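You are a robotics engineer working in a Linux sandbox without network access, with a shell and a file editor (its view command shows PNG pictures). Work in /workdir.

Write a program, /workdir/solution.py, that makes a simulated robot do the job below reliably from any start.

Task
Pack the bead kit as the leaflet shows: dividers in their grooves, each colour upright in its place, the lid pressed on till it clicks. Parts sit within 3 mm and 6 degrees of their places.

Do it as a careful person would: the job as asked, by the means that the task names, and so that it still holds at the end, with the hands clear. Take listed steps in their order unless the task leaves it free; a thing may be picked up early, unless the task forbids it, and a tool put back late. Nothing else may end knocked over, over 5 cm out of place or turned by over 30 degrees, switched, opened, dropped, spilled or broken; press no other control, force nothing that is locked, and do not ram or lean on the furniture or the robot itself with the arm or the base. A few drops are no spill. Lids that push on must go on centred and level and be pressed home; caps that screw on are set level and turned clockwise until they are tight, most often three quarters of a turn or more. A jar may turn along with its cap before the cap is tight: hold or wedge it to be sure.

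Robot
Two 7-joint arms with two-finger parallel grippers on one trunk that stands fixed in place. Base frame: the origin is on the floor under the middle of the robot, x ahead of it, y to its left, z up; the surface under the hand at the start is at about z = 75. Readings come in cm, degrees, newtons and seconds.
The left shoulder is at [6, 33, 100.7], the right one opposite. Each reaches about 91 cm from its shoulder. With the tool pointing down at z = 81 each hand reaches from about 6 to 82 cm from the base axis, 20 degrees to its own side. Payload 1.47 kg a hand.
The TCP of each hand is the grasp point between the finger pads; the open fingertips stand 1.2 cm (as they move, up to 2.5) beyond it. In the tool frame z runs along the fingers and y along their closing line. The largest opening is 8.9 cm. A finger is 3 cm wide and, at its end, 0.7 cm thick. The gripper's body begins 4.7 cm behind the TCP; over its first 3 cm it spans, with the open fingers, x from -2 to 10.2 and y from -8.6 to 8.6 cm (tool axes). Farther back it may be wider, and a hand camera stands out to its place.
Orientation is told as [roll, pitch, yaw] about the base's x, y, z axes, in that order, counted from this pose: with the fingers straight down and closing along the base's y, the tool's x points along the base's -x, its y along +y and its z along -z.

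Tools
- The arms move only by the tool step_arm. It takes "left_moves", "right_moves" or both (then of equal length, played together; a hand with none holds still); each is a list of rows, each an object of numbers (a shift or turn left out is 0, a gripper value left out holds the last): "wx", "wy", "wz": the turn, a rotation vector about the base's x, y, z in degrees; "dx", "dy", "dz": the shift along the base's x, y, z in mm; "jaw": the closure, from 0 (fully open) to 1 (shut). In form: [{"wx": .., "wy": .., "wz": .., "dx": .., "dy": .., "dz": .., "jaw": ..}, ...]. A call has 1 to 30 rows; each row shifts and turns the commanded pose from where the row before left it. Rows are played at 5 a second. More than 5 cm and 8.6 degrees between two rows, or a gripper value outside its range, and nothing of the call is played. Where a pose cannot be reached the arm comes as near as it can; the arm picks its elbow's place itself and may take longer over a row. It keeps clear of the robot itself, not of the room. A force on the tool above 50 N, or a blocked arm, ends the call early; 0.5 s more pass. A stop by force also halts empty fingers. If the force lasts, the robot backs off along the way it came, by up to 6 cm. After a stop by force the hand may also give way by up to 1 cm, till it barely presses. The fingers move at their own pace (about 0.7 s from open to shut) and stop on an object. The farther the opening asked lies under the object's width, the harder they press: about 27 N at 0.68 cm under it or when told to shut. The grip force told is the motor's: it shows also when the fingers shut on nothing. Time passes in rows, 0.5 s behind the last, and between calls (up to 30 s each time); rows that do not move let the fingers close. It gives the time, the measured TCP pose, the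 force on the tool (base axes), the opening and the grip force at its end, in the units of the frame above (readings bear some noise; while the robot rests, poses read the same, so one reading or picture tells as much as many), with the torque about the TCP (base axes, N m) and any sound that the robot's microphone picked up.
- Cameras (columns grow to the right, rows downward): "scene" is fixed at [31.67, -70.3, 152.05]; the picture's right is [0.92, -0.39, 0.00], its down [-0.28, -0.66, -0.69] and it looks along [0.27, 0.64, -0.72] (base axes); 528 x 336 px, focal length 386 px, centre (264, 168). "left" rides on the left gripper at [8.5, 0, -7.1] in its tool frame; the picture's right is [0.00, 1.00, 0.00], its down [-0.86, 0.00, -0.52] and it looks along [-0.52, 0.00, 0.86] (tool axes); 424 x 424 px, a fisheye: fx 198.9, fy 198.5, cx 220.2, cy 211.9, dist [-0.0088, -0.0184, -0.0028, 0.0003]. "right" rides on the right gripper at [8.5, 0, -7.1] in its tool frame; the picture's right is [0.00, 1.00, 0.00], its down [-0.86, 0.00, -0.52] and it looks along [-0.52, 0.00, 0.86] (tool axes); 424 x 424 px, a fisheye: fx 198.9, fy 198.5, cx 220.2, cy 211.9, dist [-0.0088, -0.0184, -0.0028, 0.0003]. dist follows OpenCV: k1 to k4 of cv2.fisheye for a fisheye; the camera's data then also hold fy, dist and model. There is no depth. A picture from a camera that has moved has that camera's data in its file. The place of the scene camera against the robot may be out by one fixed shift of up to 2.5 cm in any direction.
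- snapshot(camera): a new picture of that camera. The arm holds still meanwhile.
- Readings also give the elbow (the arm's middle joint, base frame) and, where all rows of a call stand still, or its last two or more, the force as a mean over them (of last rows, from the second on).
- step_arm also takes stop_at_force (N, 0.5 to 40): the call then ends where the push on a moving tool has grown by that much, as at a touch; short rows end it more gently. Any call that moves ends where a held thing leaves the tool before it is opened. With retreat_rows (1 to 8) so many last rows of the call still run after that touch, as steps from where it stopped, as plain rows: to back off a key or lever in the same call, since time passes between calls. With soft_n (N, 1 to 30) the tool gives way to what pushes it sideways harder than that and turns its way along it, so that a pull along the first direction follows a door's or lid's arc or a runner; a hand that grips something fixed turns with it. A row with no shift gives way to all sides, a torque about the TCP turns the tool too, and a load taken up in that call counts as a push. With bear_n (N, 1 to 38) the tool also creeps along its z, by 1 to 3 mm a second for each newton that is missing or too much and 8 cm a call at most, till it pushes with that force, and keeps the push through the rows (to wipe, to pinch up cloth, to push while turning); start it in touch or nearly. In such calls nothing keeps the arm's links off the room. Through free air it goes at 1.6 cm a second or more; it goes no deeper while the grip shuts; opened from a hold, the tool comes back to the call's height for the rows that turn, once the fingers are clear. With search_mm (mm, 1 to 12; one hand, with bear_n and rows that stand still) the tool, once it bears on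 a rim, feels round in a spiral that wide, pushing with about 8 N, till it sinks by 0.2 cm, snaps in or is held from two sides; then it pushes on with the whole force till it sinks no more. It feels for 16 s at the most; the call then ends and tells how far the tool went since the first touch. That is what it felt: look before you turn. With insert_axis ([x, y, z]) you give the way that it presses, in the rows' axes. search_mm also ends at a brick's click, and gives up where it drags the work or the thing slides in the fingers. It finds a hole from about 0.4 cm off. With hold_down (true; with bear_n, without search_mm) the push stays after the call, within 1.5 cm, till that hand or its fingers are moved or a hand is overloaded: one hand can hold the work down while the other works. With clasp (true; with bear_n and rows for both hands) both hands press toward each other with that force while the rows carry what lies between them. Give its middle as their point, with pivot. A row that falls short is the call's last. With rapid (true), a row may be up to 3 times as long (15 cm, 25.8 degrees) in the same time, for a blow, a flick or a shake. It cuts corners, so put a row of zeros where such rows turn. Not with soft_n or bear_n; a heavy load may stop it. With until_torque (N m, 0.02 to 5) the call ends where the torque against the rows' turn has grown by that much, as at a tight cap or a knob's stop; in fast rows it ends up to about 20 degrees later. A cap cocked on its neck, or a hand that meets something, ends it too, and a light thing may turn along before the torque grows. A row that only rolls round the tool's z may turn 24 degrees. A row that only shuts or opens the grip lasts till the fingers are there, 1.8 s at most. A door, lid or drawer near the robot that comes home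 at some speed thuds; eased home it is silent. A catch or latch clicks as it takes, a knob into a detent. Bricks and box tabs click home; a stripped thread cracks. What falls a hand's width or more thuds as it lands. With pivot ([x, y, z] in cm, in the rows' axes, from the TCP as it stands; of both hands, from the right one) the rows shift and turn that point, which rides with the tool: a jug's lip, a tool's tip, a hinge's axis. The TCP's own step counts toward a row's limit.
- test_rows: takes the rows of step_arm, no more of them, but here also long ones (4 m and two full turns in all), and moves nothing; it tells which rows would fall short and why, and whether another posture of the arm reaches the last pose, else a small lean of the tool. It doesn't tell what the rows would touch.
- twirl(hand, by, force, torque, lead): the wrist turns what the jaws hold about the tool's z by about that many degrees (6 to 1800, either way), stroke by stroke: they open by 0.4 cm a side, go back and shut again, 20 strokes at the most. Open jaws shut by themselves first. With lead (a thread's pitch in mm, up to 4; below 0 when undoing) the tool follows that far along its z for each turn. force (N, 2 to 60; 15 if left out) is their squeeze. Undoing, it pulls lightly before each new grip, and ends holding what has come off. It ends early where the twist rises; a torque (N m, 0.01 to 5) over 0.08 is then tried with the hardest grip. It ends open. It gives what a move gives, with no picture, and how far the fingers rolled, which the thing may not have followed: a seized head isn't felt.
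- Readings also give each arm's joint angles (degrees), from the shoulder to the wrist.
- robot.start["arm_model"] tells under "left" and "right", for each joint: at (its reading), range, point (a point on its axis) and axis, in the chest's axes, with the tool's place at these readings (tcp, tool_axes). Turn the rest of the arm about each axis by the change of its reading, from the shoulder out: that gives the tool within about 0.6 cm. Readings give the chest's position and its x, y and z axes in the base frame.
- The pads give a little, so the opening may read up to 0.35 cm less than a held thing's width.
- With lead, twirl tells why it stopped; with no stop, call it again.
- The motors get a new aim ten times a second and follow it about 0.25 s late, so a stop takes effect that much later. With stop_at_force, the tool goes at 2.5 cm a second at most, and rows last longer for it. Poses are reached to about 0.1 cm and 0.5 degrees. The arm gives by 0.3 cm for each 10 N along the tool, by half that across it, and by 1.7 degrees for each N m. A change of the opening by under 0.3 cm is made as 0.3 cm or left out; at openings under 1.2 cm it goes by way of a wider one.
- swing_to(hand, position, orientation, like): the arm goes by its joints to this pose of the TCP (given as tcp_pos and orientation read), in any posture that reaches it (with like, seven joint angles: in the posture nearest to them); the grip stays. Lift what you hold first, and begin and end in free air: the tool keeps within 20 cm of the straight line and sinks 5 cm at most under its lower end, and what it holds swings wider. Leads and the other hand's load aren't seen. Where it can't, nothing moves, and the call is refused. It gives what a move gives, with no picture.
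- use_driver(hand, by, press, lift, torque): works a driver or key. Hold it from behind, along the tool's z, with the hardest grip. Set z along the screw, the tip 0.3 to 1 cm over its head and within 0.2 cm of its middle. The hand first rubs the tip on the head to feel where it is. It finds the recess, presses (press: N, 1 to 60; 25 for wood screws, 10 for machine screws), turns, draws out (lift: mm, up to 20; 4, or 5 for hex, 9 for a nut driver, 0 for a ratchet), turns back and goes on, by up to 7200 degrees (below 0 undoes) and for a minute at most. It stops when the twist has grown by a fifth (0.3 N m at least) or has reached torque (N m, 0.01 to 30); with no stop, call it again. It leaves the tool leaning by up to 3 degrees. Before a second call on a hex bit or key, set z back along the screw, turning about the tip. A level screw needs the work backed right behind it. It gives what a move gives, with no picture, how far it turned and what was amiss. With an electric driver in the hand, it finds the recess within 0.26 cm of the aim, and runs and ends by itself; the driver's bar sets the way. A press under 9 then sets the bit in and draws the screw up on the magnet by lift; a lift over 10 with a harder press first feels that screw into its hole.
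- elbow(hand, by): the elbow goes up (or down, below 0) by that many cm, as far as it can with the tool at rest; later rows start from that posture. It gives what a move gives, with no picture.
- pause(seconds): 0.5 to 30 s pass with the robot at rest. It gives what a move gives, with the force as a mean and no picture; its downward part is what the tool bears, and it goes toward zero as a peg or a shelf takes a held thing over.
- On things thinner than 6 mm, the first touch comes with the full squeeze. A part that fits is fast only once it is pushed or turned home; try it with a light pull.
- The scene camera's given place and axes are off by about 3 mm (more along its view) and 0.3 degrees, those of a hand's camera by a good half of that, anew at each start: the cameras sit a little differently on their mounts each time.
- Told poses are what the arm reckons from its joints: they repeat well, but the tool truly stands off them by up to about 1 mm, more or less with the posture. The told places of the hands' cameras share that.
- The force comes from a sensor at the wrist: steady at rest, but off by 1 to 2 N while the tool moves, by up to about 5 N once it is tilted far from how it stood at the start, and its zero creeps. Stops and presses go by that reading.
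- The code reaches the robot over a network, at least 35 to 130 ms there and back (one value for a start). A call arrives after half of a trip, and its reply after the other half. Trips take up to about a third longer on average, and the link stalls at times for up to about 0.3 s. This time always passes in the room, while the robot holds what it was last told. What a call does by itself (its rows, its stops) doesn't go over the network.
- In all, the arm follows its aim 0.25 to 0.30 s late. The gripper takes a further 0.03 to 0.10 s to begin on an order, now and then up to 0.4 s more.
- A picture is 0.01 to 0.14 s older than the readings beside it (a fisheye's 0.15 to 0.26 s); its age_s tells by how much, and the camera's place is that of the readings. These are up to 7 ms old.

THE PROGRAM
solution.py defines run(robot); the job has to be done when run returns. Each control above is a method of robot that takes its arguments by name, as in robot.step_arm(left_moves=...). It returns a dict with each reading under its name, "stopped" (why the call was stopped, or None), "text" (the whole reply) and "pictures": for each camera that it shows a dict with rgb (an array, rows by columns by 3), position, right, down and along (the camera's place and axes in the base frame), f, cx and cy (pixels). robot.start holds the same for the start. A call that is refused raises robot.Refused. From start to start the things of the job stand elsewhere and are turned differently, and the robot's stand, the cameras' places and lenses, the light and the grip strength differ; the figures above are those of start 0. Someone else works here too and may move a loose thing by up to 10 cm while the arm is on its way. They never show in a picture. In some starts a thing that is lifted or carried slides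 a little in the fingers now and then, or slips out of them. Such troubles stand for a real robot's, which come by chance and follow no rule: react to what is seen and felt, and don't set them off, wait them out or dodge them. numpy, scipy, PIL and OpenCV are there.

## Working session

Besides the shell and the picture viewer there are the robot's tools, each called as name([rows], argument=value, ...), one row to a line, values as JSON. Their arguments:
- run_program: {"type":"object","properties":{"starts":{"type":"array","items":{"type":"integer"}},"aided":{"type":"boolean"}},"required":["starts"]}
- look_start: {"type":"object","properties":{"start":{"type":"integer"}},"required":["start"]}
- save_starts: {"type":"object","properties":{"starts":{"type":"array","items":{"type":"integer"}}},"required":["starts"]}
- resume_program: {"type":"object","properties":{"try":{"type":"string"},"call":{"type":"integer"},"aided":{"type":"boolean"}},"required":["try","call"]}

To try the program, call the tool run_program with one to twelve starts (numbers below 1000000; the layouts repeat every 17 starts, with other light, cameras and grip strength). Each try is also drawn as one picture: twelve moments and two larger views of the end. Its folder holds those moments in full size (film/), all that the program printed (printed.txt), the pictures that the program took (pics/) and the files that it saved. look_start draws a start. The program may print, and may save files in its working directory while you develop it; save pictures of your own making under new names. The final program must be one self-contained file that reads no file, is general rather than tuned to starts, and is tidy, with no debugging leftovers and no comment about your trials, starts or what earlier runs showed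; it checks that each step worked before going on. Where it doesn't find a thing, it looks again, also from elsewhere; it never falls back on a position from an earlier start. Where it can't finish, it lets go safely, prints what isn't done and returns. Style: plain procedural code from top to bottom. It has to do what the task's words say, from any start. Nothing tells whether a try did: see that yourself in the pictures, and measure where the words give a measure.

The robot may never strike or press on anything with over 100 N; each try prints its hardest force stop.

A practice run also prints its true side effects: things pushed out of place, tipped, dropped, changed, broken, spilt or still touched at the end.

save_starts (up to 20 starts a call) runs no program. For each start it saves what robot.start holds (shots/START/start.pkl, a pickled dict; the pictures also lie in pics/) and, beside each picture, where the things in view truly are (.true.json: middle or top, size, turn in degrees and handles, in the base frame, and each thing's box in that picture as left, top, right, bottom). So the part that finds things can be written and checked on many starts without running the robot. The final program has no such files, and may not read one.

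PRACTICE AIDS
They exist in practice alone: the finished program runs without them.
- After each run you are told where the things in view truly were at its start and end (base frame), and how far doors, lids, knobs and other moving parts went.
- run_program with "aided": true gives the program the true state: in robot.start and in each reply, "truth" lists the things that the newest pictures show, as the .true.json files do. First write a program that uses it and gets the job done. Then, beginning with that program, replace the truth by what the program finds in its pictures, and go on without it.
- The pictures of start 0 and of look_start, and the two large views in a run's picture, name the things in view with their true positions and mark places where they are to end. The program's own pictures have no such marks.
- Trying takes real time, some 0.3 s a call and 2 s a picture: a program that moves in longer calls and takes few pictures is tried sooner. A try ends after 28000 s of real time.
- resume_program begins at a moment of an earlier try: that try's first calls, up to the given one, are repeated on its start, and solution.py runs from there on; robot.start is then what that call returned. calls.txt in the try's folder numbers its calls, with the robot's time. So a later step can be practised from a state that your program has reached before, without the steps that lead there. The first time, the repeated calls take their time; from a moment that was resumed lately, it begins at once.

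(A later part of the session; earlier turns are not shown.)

View /workdir/runs/051_start134/film.png

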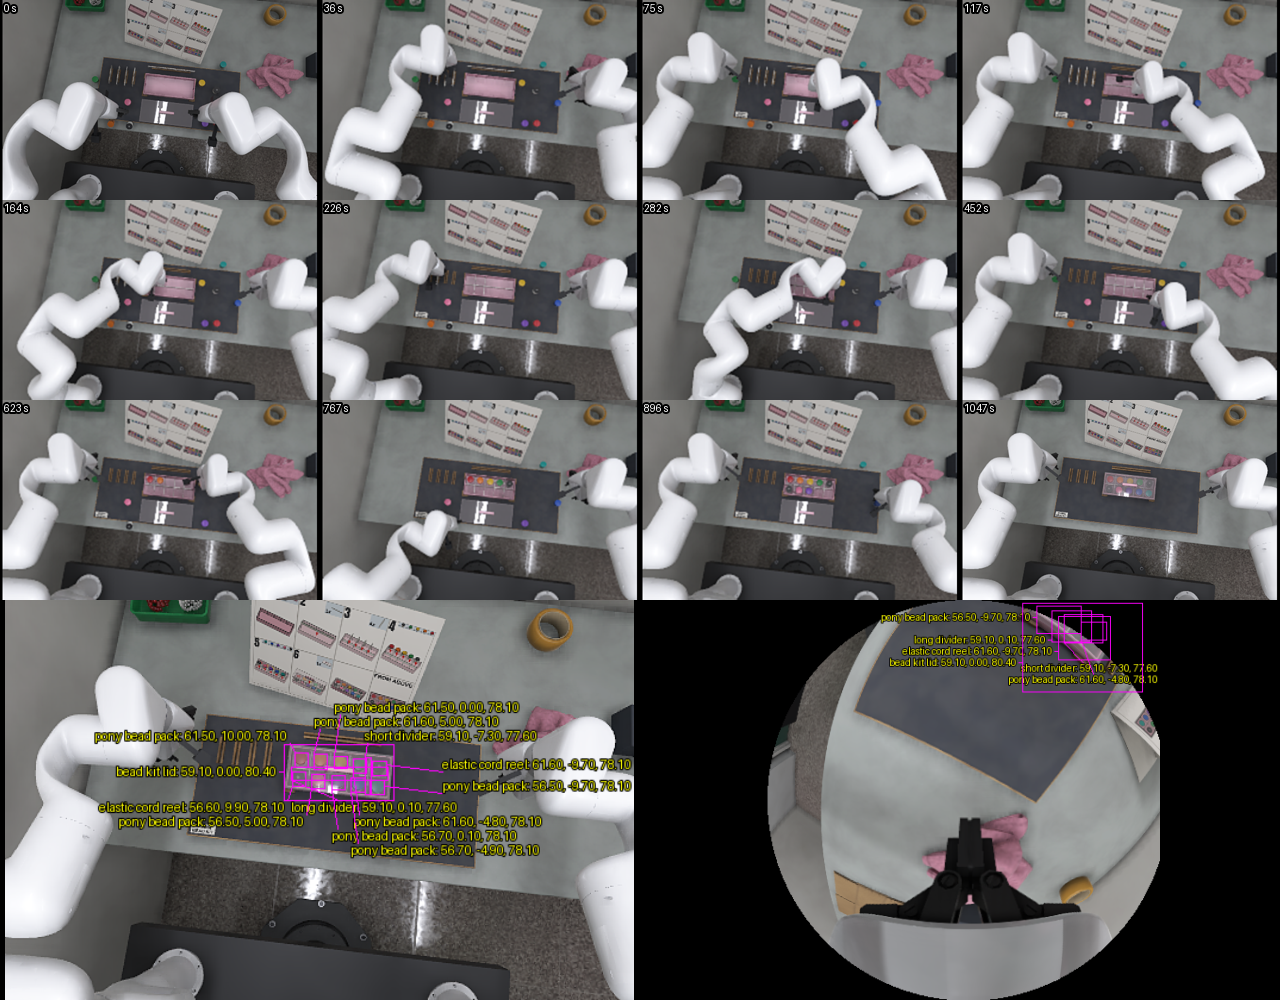

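```bash
cd /workdir && cmp solution.py final_v2.py && echo same && wc -l solution.py && ls
```

```text
same
1608 solution.py
__pycache__
aided.py
final_v1.py
final_v2.py
pics
runs
shots
solution.py
src
src_v1
src_v2
src_v3
src_v4
src_v5
src_v6
src_v7
start0
tmp
```

```bash
cd /workdir && ls runs/051_start134 && cat runs/051_start134/printed.txt && wc -l runs/051_start134/calls.txt && head -20 runs/051_start134/calls.txt && cat tmp/build.sh && cat src/devtail.py && wc -l src/*
```

```text
calls.txt
film
film.png
pics
printed.txt
solution.py
cell 1 (red): it is not where it was.
The kit is packed and its lid has clicked.
706 runs/051_start134/calls.txt
1 0.1 s snapshot
2 0.2 s snapshot
3 2.9 s step_arm
4 3.7 s step_arm
5 5.3 s swing_to
6 6.3 s pause
7 8.9 s step_arm
8 12.2 s step_arm
9 12.2 s snapshot
10 14.3 s step_arm
11 15.3 s pause
12 15.4 s snapshot
13 16.7 s step_arm
14 18.1 s step_arm
15 22.1 s step_arm
16 23.5 s step_arm
17 24.9 s step_arm
18 26.0 s pause
19 26.1 s snapshot
20 27.9 s step_arm
#!/bin/bash
# build.sh [final | inject WHAT]
cd /workdir
cat src/[1-9]_*.py > solution.py
[ "$1" = final ] || sed "s/^_INJECT = ''/_INJECT = '$2'/" src/devtail.py >> solution.py
python -m py_compile solution.py && wc -l solution.py


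# ================================================================ development only
import pickle, traceback, warnings, time
np.set_printoptions(suppress=True, linewidth=220, precision=2)
_STOP = False
_SN = []; _LOG = open('log.txt', 'w'); _T = {'truth': [], 'known': [], 'elbow': -99, 'tag': ''}
def _log(*a): print(*a, file=_LOG, flush=True)
def _fmt(v):
        return '{%s}' % ' '.join('%s=%s' % (k, _fmt(x)) for k, x in v.items()) if 'rgb' not in v else 'pic%s' % v.get('n', '')
    if isinstance(v, np.ndarray): return str(np.round(v, 2)) if v.size < 8 else 'arr'
    if isinstance(v, (list, tuple)): return '(%s)' % ', '.join(_fmt(x) for x in v)
    if isinstance(v, float): return '%.2f' % v
    return getattr(v, '__name__', str(v))
class _Proxy:
    def __init__(self, robot): self.r = robot; self.start = robot.start; self.Refused = robot.Refused
    def snapshot(self, camera):
        r = self.r.snapshot(camera=camera); rd = state['reading']
        r['pictures'][camera]['n'] = len(_SN)
        _SN.append(dict(pic=r['pictures'][camera], cam=camera, tag=_T['tag'], truth=r.get('truth', []), pos=rd.get(camera + '_tcp_pos'), ori=rd.get(camera + '_orientation'),
                        op=rd.get(camera + '_opening'), off=state['error'].get(camera), lift=state['lift'][camera].copy(), mount=state['mount'].get(camera), box=np.array(state.get('box', [0] * 4)), lid=state.get('lid')))
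        _log('  snap', len(_SN) - 1, camera)
        for t in r.get('truth', []):
            if 'centre' not in t or not any(k in t['name'] for k in ('pack', 'reel', 'divider', 'lid')): continue
            if all(k['name'] != t['name'] or np.linalg.norm(np.subtract(k['centre'], t['centre'])) > 0.15 or abs(k['tilt'] - t['tilt']) > 2 for k in _T['known']):
                _T['known'].append(t); _log('     TRUTH', t['name'], t['centre'], t['yaw'], t['tilt'])
        return r
    def __getattr__(self, name):
        def f(**kw):
            r = getattr(self.r, name)(**kw)
            h = kw['hand'] if 'hand' in kw else 'left' if 'left_moves' in kw else 'right' if 'right_moves' in kw else state['busy'] or 'left'
            if 'left_elbow' in r and 'box' in state: _T['elbow'] = max(_T['elbow'], r['left_elbow'][1] - state.get('box', [0, 0])[1])
            extra = [l for l in r['text'].split('\n') if not l.startswith(('left', 'right', 'chest', 'time', 'stopped', 'stops so'))]
            st = r['stopped'] or ''
            _log('   %.0f' % r['time_s'], h[0], r[h + '_tcp_pos'], r[h + '_orientation'], 'F', r[h + '_wrist_force'], 'op', r[h + '_opening'], 'ey', r[h + '_elbow'][1], 'j3', r[h + '_joint angles'][2], 'j7', r[h + '_joint angles'][6], name if name != 'step_arm' else '',
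                 'TOUCH' if 'as much as was asked' in st else st[:120], extra or '')
            return r
        return f
def _wrap(name, tag=False, extra=None):
    g = globals()[name]
    def f(*a, **k):
        if tag: _T['tag'] = name; _log('>>', name, _fmt(a))
        try: r = g(*a, **k)
        except Setback as e: _log('!! SETBACK in', name, e); raise
        if not tag: _log('  =', name, _fmt(a[:3]) if extra != 'noargs' else '', '->', _fmt(r), extra() if callable(extra) else '')
        return r
    f.__name__ = name; globals()[name] = f
for _n in _TAGS if '_TAGS' in globals() else ('calibrate', 'survey', 'put_divider', 'divider_is_home', 'recover_divider', 'hand_over', 'set_on_lid', 'grip_stray', 'drag_stray', 'pick_divider', 'put_round', 'pick_round', 'grasp_round', 'set_aside', 'stand_in_cell', 'centre_in_cell', 'put_lid', 'press_lid', 'lay_lid_aside', 'pick_lid', 'lid_is_level', 'let_go', 'feel_in', 'wiggle'): _wrap(_n, True)
for _n in ('fit_camera', 'fit_top', 'plan_divider', 'free_spot', 'nudge', 'look_at_stray'): _wrap(_n)
_wrap('fit_lid', extra='noargs'); _wrap('plan_stray_grip', extra='noargs'); _wrap('find_handle_at_box', extra='noargs'); _wrap('find_strays', extra='noargs')
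_wrap('fit_outline', extra='noargs'); _wrap('plan_grasp', extra='noargs')
for _n in ('find_dividers', 'find_lid'): _wrap(_n, extra='noargs')
_fr = fit_round
def fit_round(pics, kind, place, spacing=0.2):
    r = _fr(pics, kind, place, spacing)
    if len(pics) < 3: _log('  = fit_round', len(pics), _fmt(r))
    return r
_wrap('note_rounds', extra=lambda: '\n      ' + '\n      '.join(_fmt(t) for t in state['loose']))
if _STOP:
    def put_divider(*a): raise SystemExit
_INJECT = ''
_RNG = np.random.default_rng(); _DONE = set()
def _drop(hand, goal, step, pick):
    """carry toward goal and lose the load on the way; pick(points) -> allowed mask"""
    start = state['aim'][hand]; n = int(np.ceil(max(np.linalg.norm((goal - start)[:3]) / step, np.linalg.norm((goal - start)[3:]) / 8, 1)))
    f = np.linspace(0, 1, 200); P = start + f[:, None] * (goal - start); t = _RNG.choice(f[pick(P[:, :3])])
    k = max(int(np.ceil(t * n)), 1); end = start + (goal - start) * t * (k + 1) / k
    R = Rotation.from_euler('xyz', np.linspace(start, end, k + 2)[:, 3:], degrees=True)
    rows = [dict(zip(('dx', 'dy', 'dz', 'wx', 'wy', 'wz'), map(float, (*(end - start)[:3] * 10 / (k + 1), *w)))) for w in (R[1:] * R[:-1].inv()).as_rotvec(degrees=True)]
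    rows[k]['jaw'] = float(1 - (state['width'] + 1.5) / FULL_OPENING)
    call('step_arm', **{hand + '_moves': rows}); state['aim'][hand] = end
    _log('## DROP at', to_kit((start + t * (goal - start))[:3])); rise(hand, end[2] + 2); set_opening(hand, 0)
    raise Setback('injected drop')
if 'round' in _INJECT:
    _sic = stand_in_cell
    def stand_in_cell(hand, index):
        if ('r', index) not in _DONE:
            _DONE.add(('r', index)); hover = carrying_pose(hand, cell_of(index), state['box'][3], 0)
            _drop(hand, raised(hover, TRAVEL - 0.5 - hover[2]), 2.5, lambda P: outside(P, state['box'], BOX_HALF) < 1.0)
        _sic(hand, index)
if 'divider' in _INJECT:
    _ins = insert_divider
    def insert_divider(hand, index):
        if ('d', index) not in _DONE and (index or 'long' in _INJECT):
            _DONE.add(('d', index)); _, _, _, _, pitch, yaw = state['aim'][hand]
            yaw += wrap(groove_of(index)[3] + 90 - yaw, 180)
            hover = carrying_pose(hand, groove_of(index)[:3] + (RIM - FLOOR + 1.7) * UP, yaw, pitch)
            rise(hand, hover[2], 1.0)
            _drop(hand, hover, 2.0, lambda P: np.ones(len(P), bool))
        _ins(hand, index)
    def put_round(index): raise SystemExit
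_run = run
def run(robot):
    _T['known'] += [t for t in robot.start.get('truth', []) if 'centre' in t and 'tilt' in t]
    for t in _T['known']: _log('     TRUTH', t['name'], t['centre'], t['yaw'], t['tilt'])
    try: _run(_Proxy(robot))
    except SystemExit: pass
    except BaseException: _log(traceback.format_exc()); raise
    finally:
        print('elbow %.1f time %.0f pics %d lift %.2f %.2f' % (_T['elbow'], state['reading']['time_s'], len(_SN), state['lift']['left'][2], state['lift']['right'][2]))
        pickle.dump(_SN, open('snaps.pkl', 'wb'))
   50 src/1_head.py
  593 src/2_vision.py
  265 src/3_motion.py
  700 src/4_job.py
  102 src/devtail.py
 1710 total
```

```bash
cd /workdir && cat src/1_head.py && cat src/3*.py
```

```text
"""Packs the bead kit: dividers, then packs and reels in the leaflet's order, then the lid.

Lengths are in cm and angles in degrees. A pose is [x, y, z, roll, pitch, yaw], and a flat pose
[x, y, z, yaw]. The kit frame has its origin in the middle of the box, its x across the box, away
from the robot, and its y along it.
"""
from contextlib import suppress
from itertools import product

import cv2
import numpy as np
from scipy.ndimage import gaussian_filter1d
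from scipy.optimize import least_squares, minimize
from scipy.spatial.transform import Rotation

# The leaflet: back row, then front row, each from left to right.
LEAFLET = ['red', 'orange', 'yellow', 'green', 'reel', 'reel', 'pink', 'purple', 'blue', 'teal']
# For each colour: the cap's hue, spread of hue and saturation, then the beads' hue, spread of hue
# and least saturation.
COLOURS = {'red': (-1, 11, 0.72, 3, 13, 0.15), 'orange': (25, 9, 0.77, 22, 11, 0.15),
           'yellow': (53, 16, 0.76, 50, 16, 0.15), 'green': (131, 22, 0.58, 125, 26, 0.1),
           'teal': (173, 18, 0.68, 170, 20, 0.1), 'blue': (222, 18, 0.68, 224, 20, 0.1),
           'purple': (271, 22, 0.54, 274, 26, 0.1), 'pink': (-24, 16, 0.47, -14, 19, 0.12)}

# The kit and its work mat.
TABLE, MAT, FLOOR, HOLDER, RIM = 75.0, 76.2, 76.6, 77.1, 79.8
MAT_MIDDLE, MAT_HALF = -3.6, (15.6, 35.7)
BOX_HALF, WALL = (5.205, 12.555), 0.22
LID_HALF, LID_PLATE, LID_HANDLE, HANDLE_HALF = (5.55, 12.9), 1.42, 3.6, (0.6, 3.3)
LONG, SHORT, DIVIDER_HEIGHT = 24.4, 9.7, 2.0
CELL, ROW = 4.9, 5.0
RADIUS, HEIGHT, HUB = 1.6, 3.0, 0.4
# How a pack may rest: its tilt, the step of the search round it, and how far it is trusted.
TILTS = [(0, 360, 1.0), (28, 45, 0.97), (58, 45, 0.9), (90, 30, 1.0), (180, 360, 0.95)]

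# The robot.
SHOULDER = {'left': np.array([6.0, 33.0]), 'right': np.array([6.0, -33.0])}
SIDE = {'left': 1, 'right': -1}
FULL_OPENING = 8.88
TIP, FINGER = 2.46, 0.85
WRIST, REACH, CROSSING = 27.0, 69.8, 18.0
TRAVEL = 86.0
MEETING, APART = np.array([50.0, 0.0, 96.0]), 5.2
UP = np.array([0.0, 0.0, 1.0])

state = {}


class Setback(Exception):
    """A step didn't work out; the hand lets go, looks again and has another try."""


# ---------------------------------------------------------------- moving and looking

def call(control, **arguments):
    try:
        state['reading'] = getattr(state['robot'], control)(**arguments)
    except state['robot'].Refused as refusal:
        raise Setback('the robot refused: %s' % refusal)
    return state['reading']['stopped']


def opening_of(hand):
    return state['reading'][hand + '_opening']


def pose_of(hand):
    """The measured [x, y, z, roll, pitch, yaw], with the yaw counted as the wrist is wound."""
    reading = state['reading']
    pose = np.r_[reading[hand + '_tcp_pos'] + state['lift'][hand], reading[hand + '_orientation']]
    wound = azimuth(hand, pose) + SIDE[hand] * (180 + reading[hand + '_joint angles'][6])
    pose[5] = wound + wrap(pose[5] - wound)
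    return pose


def azimuth(hand, place):
    return bearing(place[:2] - SHOULDER[hand])


def wrist_yaw(hand, place, yaw, period=360):
    """The same yaw, give or take whole periods, within the wrist's range at this place."""
    beyond = (SIDE[hand] * (yaw - azimuth(hand, place)) + 20) % period - 20
    return azimuth(hand, place) + SIDE[hand] * beyond


def stretch(hand, place, yaw=0, pitch=0):
    """The level distance from the shoulder to the wrist."""
    wrist = place[:2] + WRIST * np.sin(np.radians(pitch)) * heading(yaw)[:2]
    return np.linalg.norm(wrist - SHOULDER[hand])


def strain(hand, place, yaw=0, pitch=0, margin=0):
    """How far a place lies beyond the hand's reach, or within the other arm's room."""
    beyond = max(stretch(hand, place, yaw, pitch) - REACH, -SIDE[hand] * place[1] - CROSSING)
    return max(beyond + margin, 0)


def nearer_hand(place):
    return min(SIDE, key=lambda hand: stretch(hand, place))


def hand_for(*places):
    """The hand at work if it reaches all these places, else the one that reaches them best."""
    return min(SIDE, key=lambda hand: (max(strain(hand, place) for place in places),
                                       hand != state['busy']))


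def tool_pose(tips, yaw, pitch=0):
    """The pose that puts the middle of the fingertips at a place."""
    return np.r_[tips - TIP * tool_axes([0, pitch, yaw])[2], 0, pitch, yaw]


def play(hand, goal, step, opening=None, rest=1, **options):
    """Sends the rows from the hand's aim to the goal. Returns why the call stopped, or None."""
    start = state['aim'][hand]
    way = goal - start
    count = int(np.ceil(max(np.linalg.norm(way[:3]) / step, np.linalg.norm(way[3:]) / 8, 1)))
    if count + rest > 30:
        return (play(hand, start + way / 2, step, opening, 0, **options)
                or play(hand, goal, step, None, rest, **options))
    turns = Rotation.from_euler('xyz', np.linspace(start, goal, count + 1)[:, 3:], degrees=True)
    shift = way[:3] * 10 / count
    rows = [dict(zip(('dx', 'dy', 'dz', 'wx', 'wy', 'wz'), map(float, (*shift, *turn))))
            for turn in (turns[1:] * turns[:-1].inv()).as_rotvec(degrees=True)]
    if opening is not None:
        rows[0]['jaw'] = float(np.clip(1 - opening / FULL_OPENING, 0, 1))
    stopped = call('step_arm', **{hand + '_moves': rows + [{'dx': 0}] * rest}, **options)
    state['aim'][hand] = pose_of(hand) if stopped else np.array(goal)
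    if stopped and 'left the tool' in stopped:
        raise Setback('it slipped out of the fingers')
    return stopped


def move(hand, goal, step=3.0, opening=None, rest=1):
    """Goes to a pose through free air and checks that the hand got there."""
    for _ in range(3):
        if play(hand, goal, step, opening, rest):
            raise Setback('the arm met something')
        state['aim'][hand] = goal = np.array(goal)
        miss = pose_of(hand) - goal
        if np.linalg.norm(miss[:3]) < 0.35 and np.linalg.norm(miss[3:]) < 1.2:
            return
        state['aim'][hand] = goal + miss
        if abs(state['reading'][hand + '_joint angles'][0]) > 170:
            straighten(hand)
    raise Setback('the pose is out of reach')


def raised(pose, by):
    return pose + [0, 0, by, 0, 0, 0]


def drawn_back(pose, by):
    return np.r_[pose[:3] - by * tool_axes(pose[3:])[2], pose[3:]]


def rise(hand, z, step=1.5):
    aim = state['aim'][hand]
    if aim[2] < z - 0.05:
        move(hand, raised(aim, z - aim[2]), step, rest=0)


def straighten(hand):
    """Swings a twisted arm back to elbow up, where it is clear of the wall and reaches best."""
    if abs(state['reading'][hand + '_joint angles'][2]) < 35:
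        return
    pose = state['aim'][hand].copy()
    pose[1:3] = SIDE[hand] * max(SIDE[hand] * pose[1], 8), max(pose[2], TRAVEL + 6)
    play(hand, pose, 2.0, rest=0)
    way = SIDE[hand] * azimuth(hand, pose)
    wrist = np.clip(SIDE[hand] * pose[5] - way - 180, -170, 170)
    call('swing_to', hand=hand, position=(pose[:3] - state['lift'][hand]).tolist(),
         orientation=wrap(pose[3:]).tolist(), like=[-float(way), 15, 0, 110, 0, 55, float(wrist)])
    call('pause', seconds=0.5)
    state['aim'][hand] = pose_of(hand)


def travel(hand, goal, opening=None, step=3.0):
    """Goes up, across and down to a pose, once the other hand is out of the way."""
    if state['busy'] not in (None, hand):
        park(state['busy'])
    state['busy'] = hand
    rise(hand, TRAVEL - 1)
    straighten(hand)
    above = raised(goal, max(TRAVEL - 1 - goal[2], 0))
    move(hand, above, step, opening, 1 if above[2] > goal[2] else 2)
    if above[2] > goal[2]:
        move(hand, goal, 1.5, rest=2)


def park(hand):
    rise(hand, TRAVEL + 2)
    straighten(hand)
    aim, place = state['aim'][hand], np.array([58, SIDE[hand] * 35, 94])
    if abs(aim[1]) > abs(place[1]):
        move(hand, np.r_[(aim[:3] + place) / 2, aim[3:]], rest=0)
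    move(hand, np.r_[place, 0, 0, SIDE[hand] * 60], rest=0)
    state['busy'] = None


def line_up(hand, goal):
    """Comes down to a pose in short stages that take out what the arm is off sideways."""
    for height in (0.8, 0.4, 0.0):
        error = pose_of(hand) - state['aim'][hand]
        state['aim'][hand] += error * [1, 1, 0, 1, 1, 1]
        if play(hand, raised(goal, height), 1.0, stop_at_force=4):
            return


def lower(hand, z, force=3, step=0.3):
    """Goes straight down to a height, or to a touch. Tells whether it touched."""
    aim = state['aim'][hand]
    return play(hand, raised(aim, z - aim[2]), step, stop_at_force=force) is not None


def wiggle(hand, goal, size):
    """Bears down lightly while sweeping about a pose: along the fingers, across them and round."""
    swing = size * np.array([0.5, 1, 0.5, 0, -0.5, -1, -0.5, 0])[:, None]
    ways = heading(goal[5]), heading(goal[5] + 90), UP / 2
    path = np.concatenate([swing * way for way in ways] + [np.zeros((4, 3))])
    steps = np.diff(path, axis=0, prepend=[(state['aim'][hand] - goal)[:3] * [1, 1, 0]]) * 10
    rows = [dict(zip(('dx', 'dy', 'wz'), map(float, step))) for step in steps]
    stopped = call('step_arm', **{hand + '_moves': rows}, bear_n=3)
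    state['aim'][hand][:3] = [*goal[:2], pose_of(hand)[2]]
    if stopped:
        state['aim'][hand] = pose_of(hand)
        raise Setback('it is stuck')


def feel_in(hand, goal, clear, allowed, beyond=0.3):
    """Lowers a held part to a pose, wiggling it where it is held up. Tells whether it went in.

    The part is clear of everything at that far above the pose, and in when it stops within the
    allowed height of it.
    """
    line_up(hand, raised(goal, clear))
    for size in (0, 0.12, 0.2, 0.2, 0.3):
        if size:
            wiggle(hand, goal, size)
        lower(hand, goal[2] - beyond, 2 if size else 3)
        if pose_of(hand)[2] <= goal[2] + allowed:
            return True
        state['aim'][hand][2] = pose_of(hand)[2]
    return False


def nudge(hand, top, way, yaw):
    """Slides a thing some way with the shut fingertips on its top. Returns that top's height."""
    travel(hand, tool_pose(top + 1.5 * UP, yaw), opening=0)
    if lower(hand, top[2] + TIP - 0.5, 2):
        play(hand, state['aim'][hand], 1, rest=2, bear_n=2.5)
        goal = state['aim'][hand] + np.r_[way[:2], np.zeros(4)]
        play(hand, goal, max(np.linalg.norm(way) / 26, 0.06), rest=3, bear_n=2.5)
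    state['aim'][hand][2] = height = pose_of(hand)[2]
    rise(hand, TRAVEL - 1)
    return height - TIP


def set_opening(hand, opening):
    jaw = float(np.clip(1 - opening / FULL_OPENING, 0, 1))
    call('step_arm', **{hand + '_moves': [{'jaw': jaw}, {'dx': 0}]})
    return opening_of(hand)


def grip(hand, centre, least, most):
    """Shuts the fingers on a thing and notes where its centre is in the tool's frame."""
    if not least < set_opening(hand, 0) < most:
        raise Setback('the fingers missed it')
    pose = pose_of(hand)
    state['held'] = tool_axes(pose[3:]) @ (centre - pose[:3]) * [1, 0, 1]
    state['width'], state['source'] = opening_of(hand), pose


def carrying_pose(hand, centre, yaw, pitch):
    """The pose that brings the held thing's centre to a place."""
    if opening_of(hand) < state['width'] / 2:
        raise Setback('it is no longer in the fingers')
    return np.r_[centre - state['held'] @ tool_axes([0, pitch, yaw]), 0, pitch, yaw]


def release(hand, opening):
    state['held'] = None
    set_opening(hand, opening)


def let_go(hand):
    """After a setback: puts back whatever the hand still holds, and lifts the hand clear."""
    with suppress(Setback):
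        if state['held'] is not None and opening_of(hand) > state['width'] / 2:
            travel(hand, raised(state['source'], 3))
            feel_in(hand, state['source'], 1.5, 0.4, 1.5)
    state['held'] = None
    with suppress(Setback):
        if state['reading'][hand + '_grip_force'] > 5:
            set_opening(hand, opening_of(hand) + 0.8)
        aim = state['aim'][hand]
        play(hand, raised(aim, max(TRAVEL - aim[2], 0)), 1.5)


def look(hand):
    raw = state['robot'].snapshot(camera=hand)['pictures'][hand]
    raw, tool = dict(raw, position=raw['position'] + state['lift'][hand]), pose_of(hand)
    axes = tool_axes(tool[3:])
    mount = state['mount'].setdefault(hand, axes @ (raw['position'] - tool[:3]))
    tool[:3] = raw['position'] - mount @ axes
    cast = state['cast'].setdefault(hand, colour_cast(raw))
    return prepare(raw, tool, opening_of(hand), state['error'][hand], cast)


def view_pose(hand, x, y, z, turn=35):
    """A pose for looking down from a place of the kit frame, drawn into the arm's easy reach."""
    place = from_kit([x, y, z])
    way = azimuth(hand, place)
    place[:2] = SHOULDER[hand] + np.clip(stretch(hand, place), 38, 63) * heading(way)[:2]
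    return np.r_[place, 0, 0, way + SIDE[hand] * turn]
```

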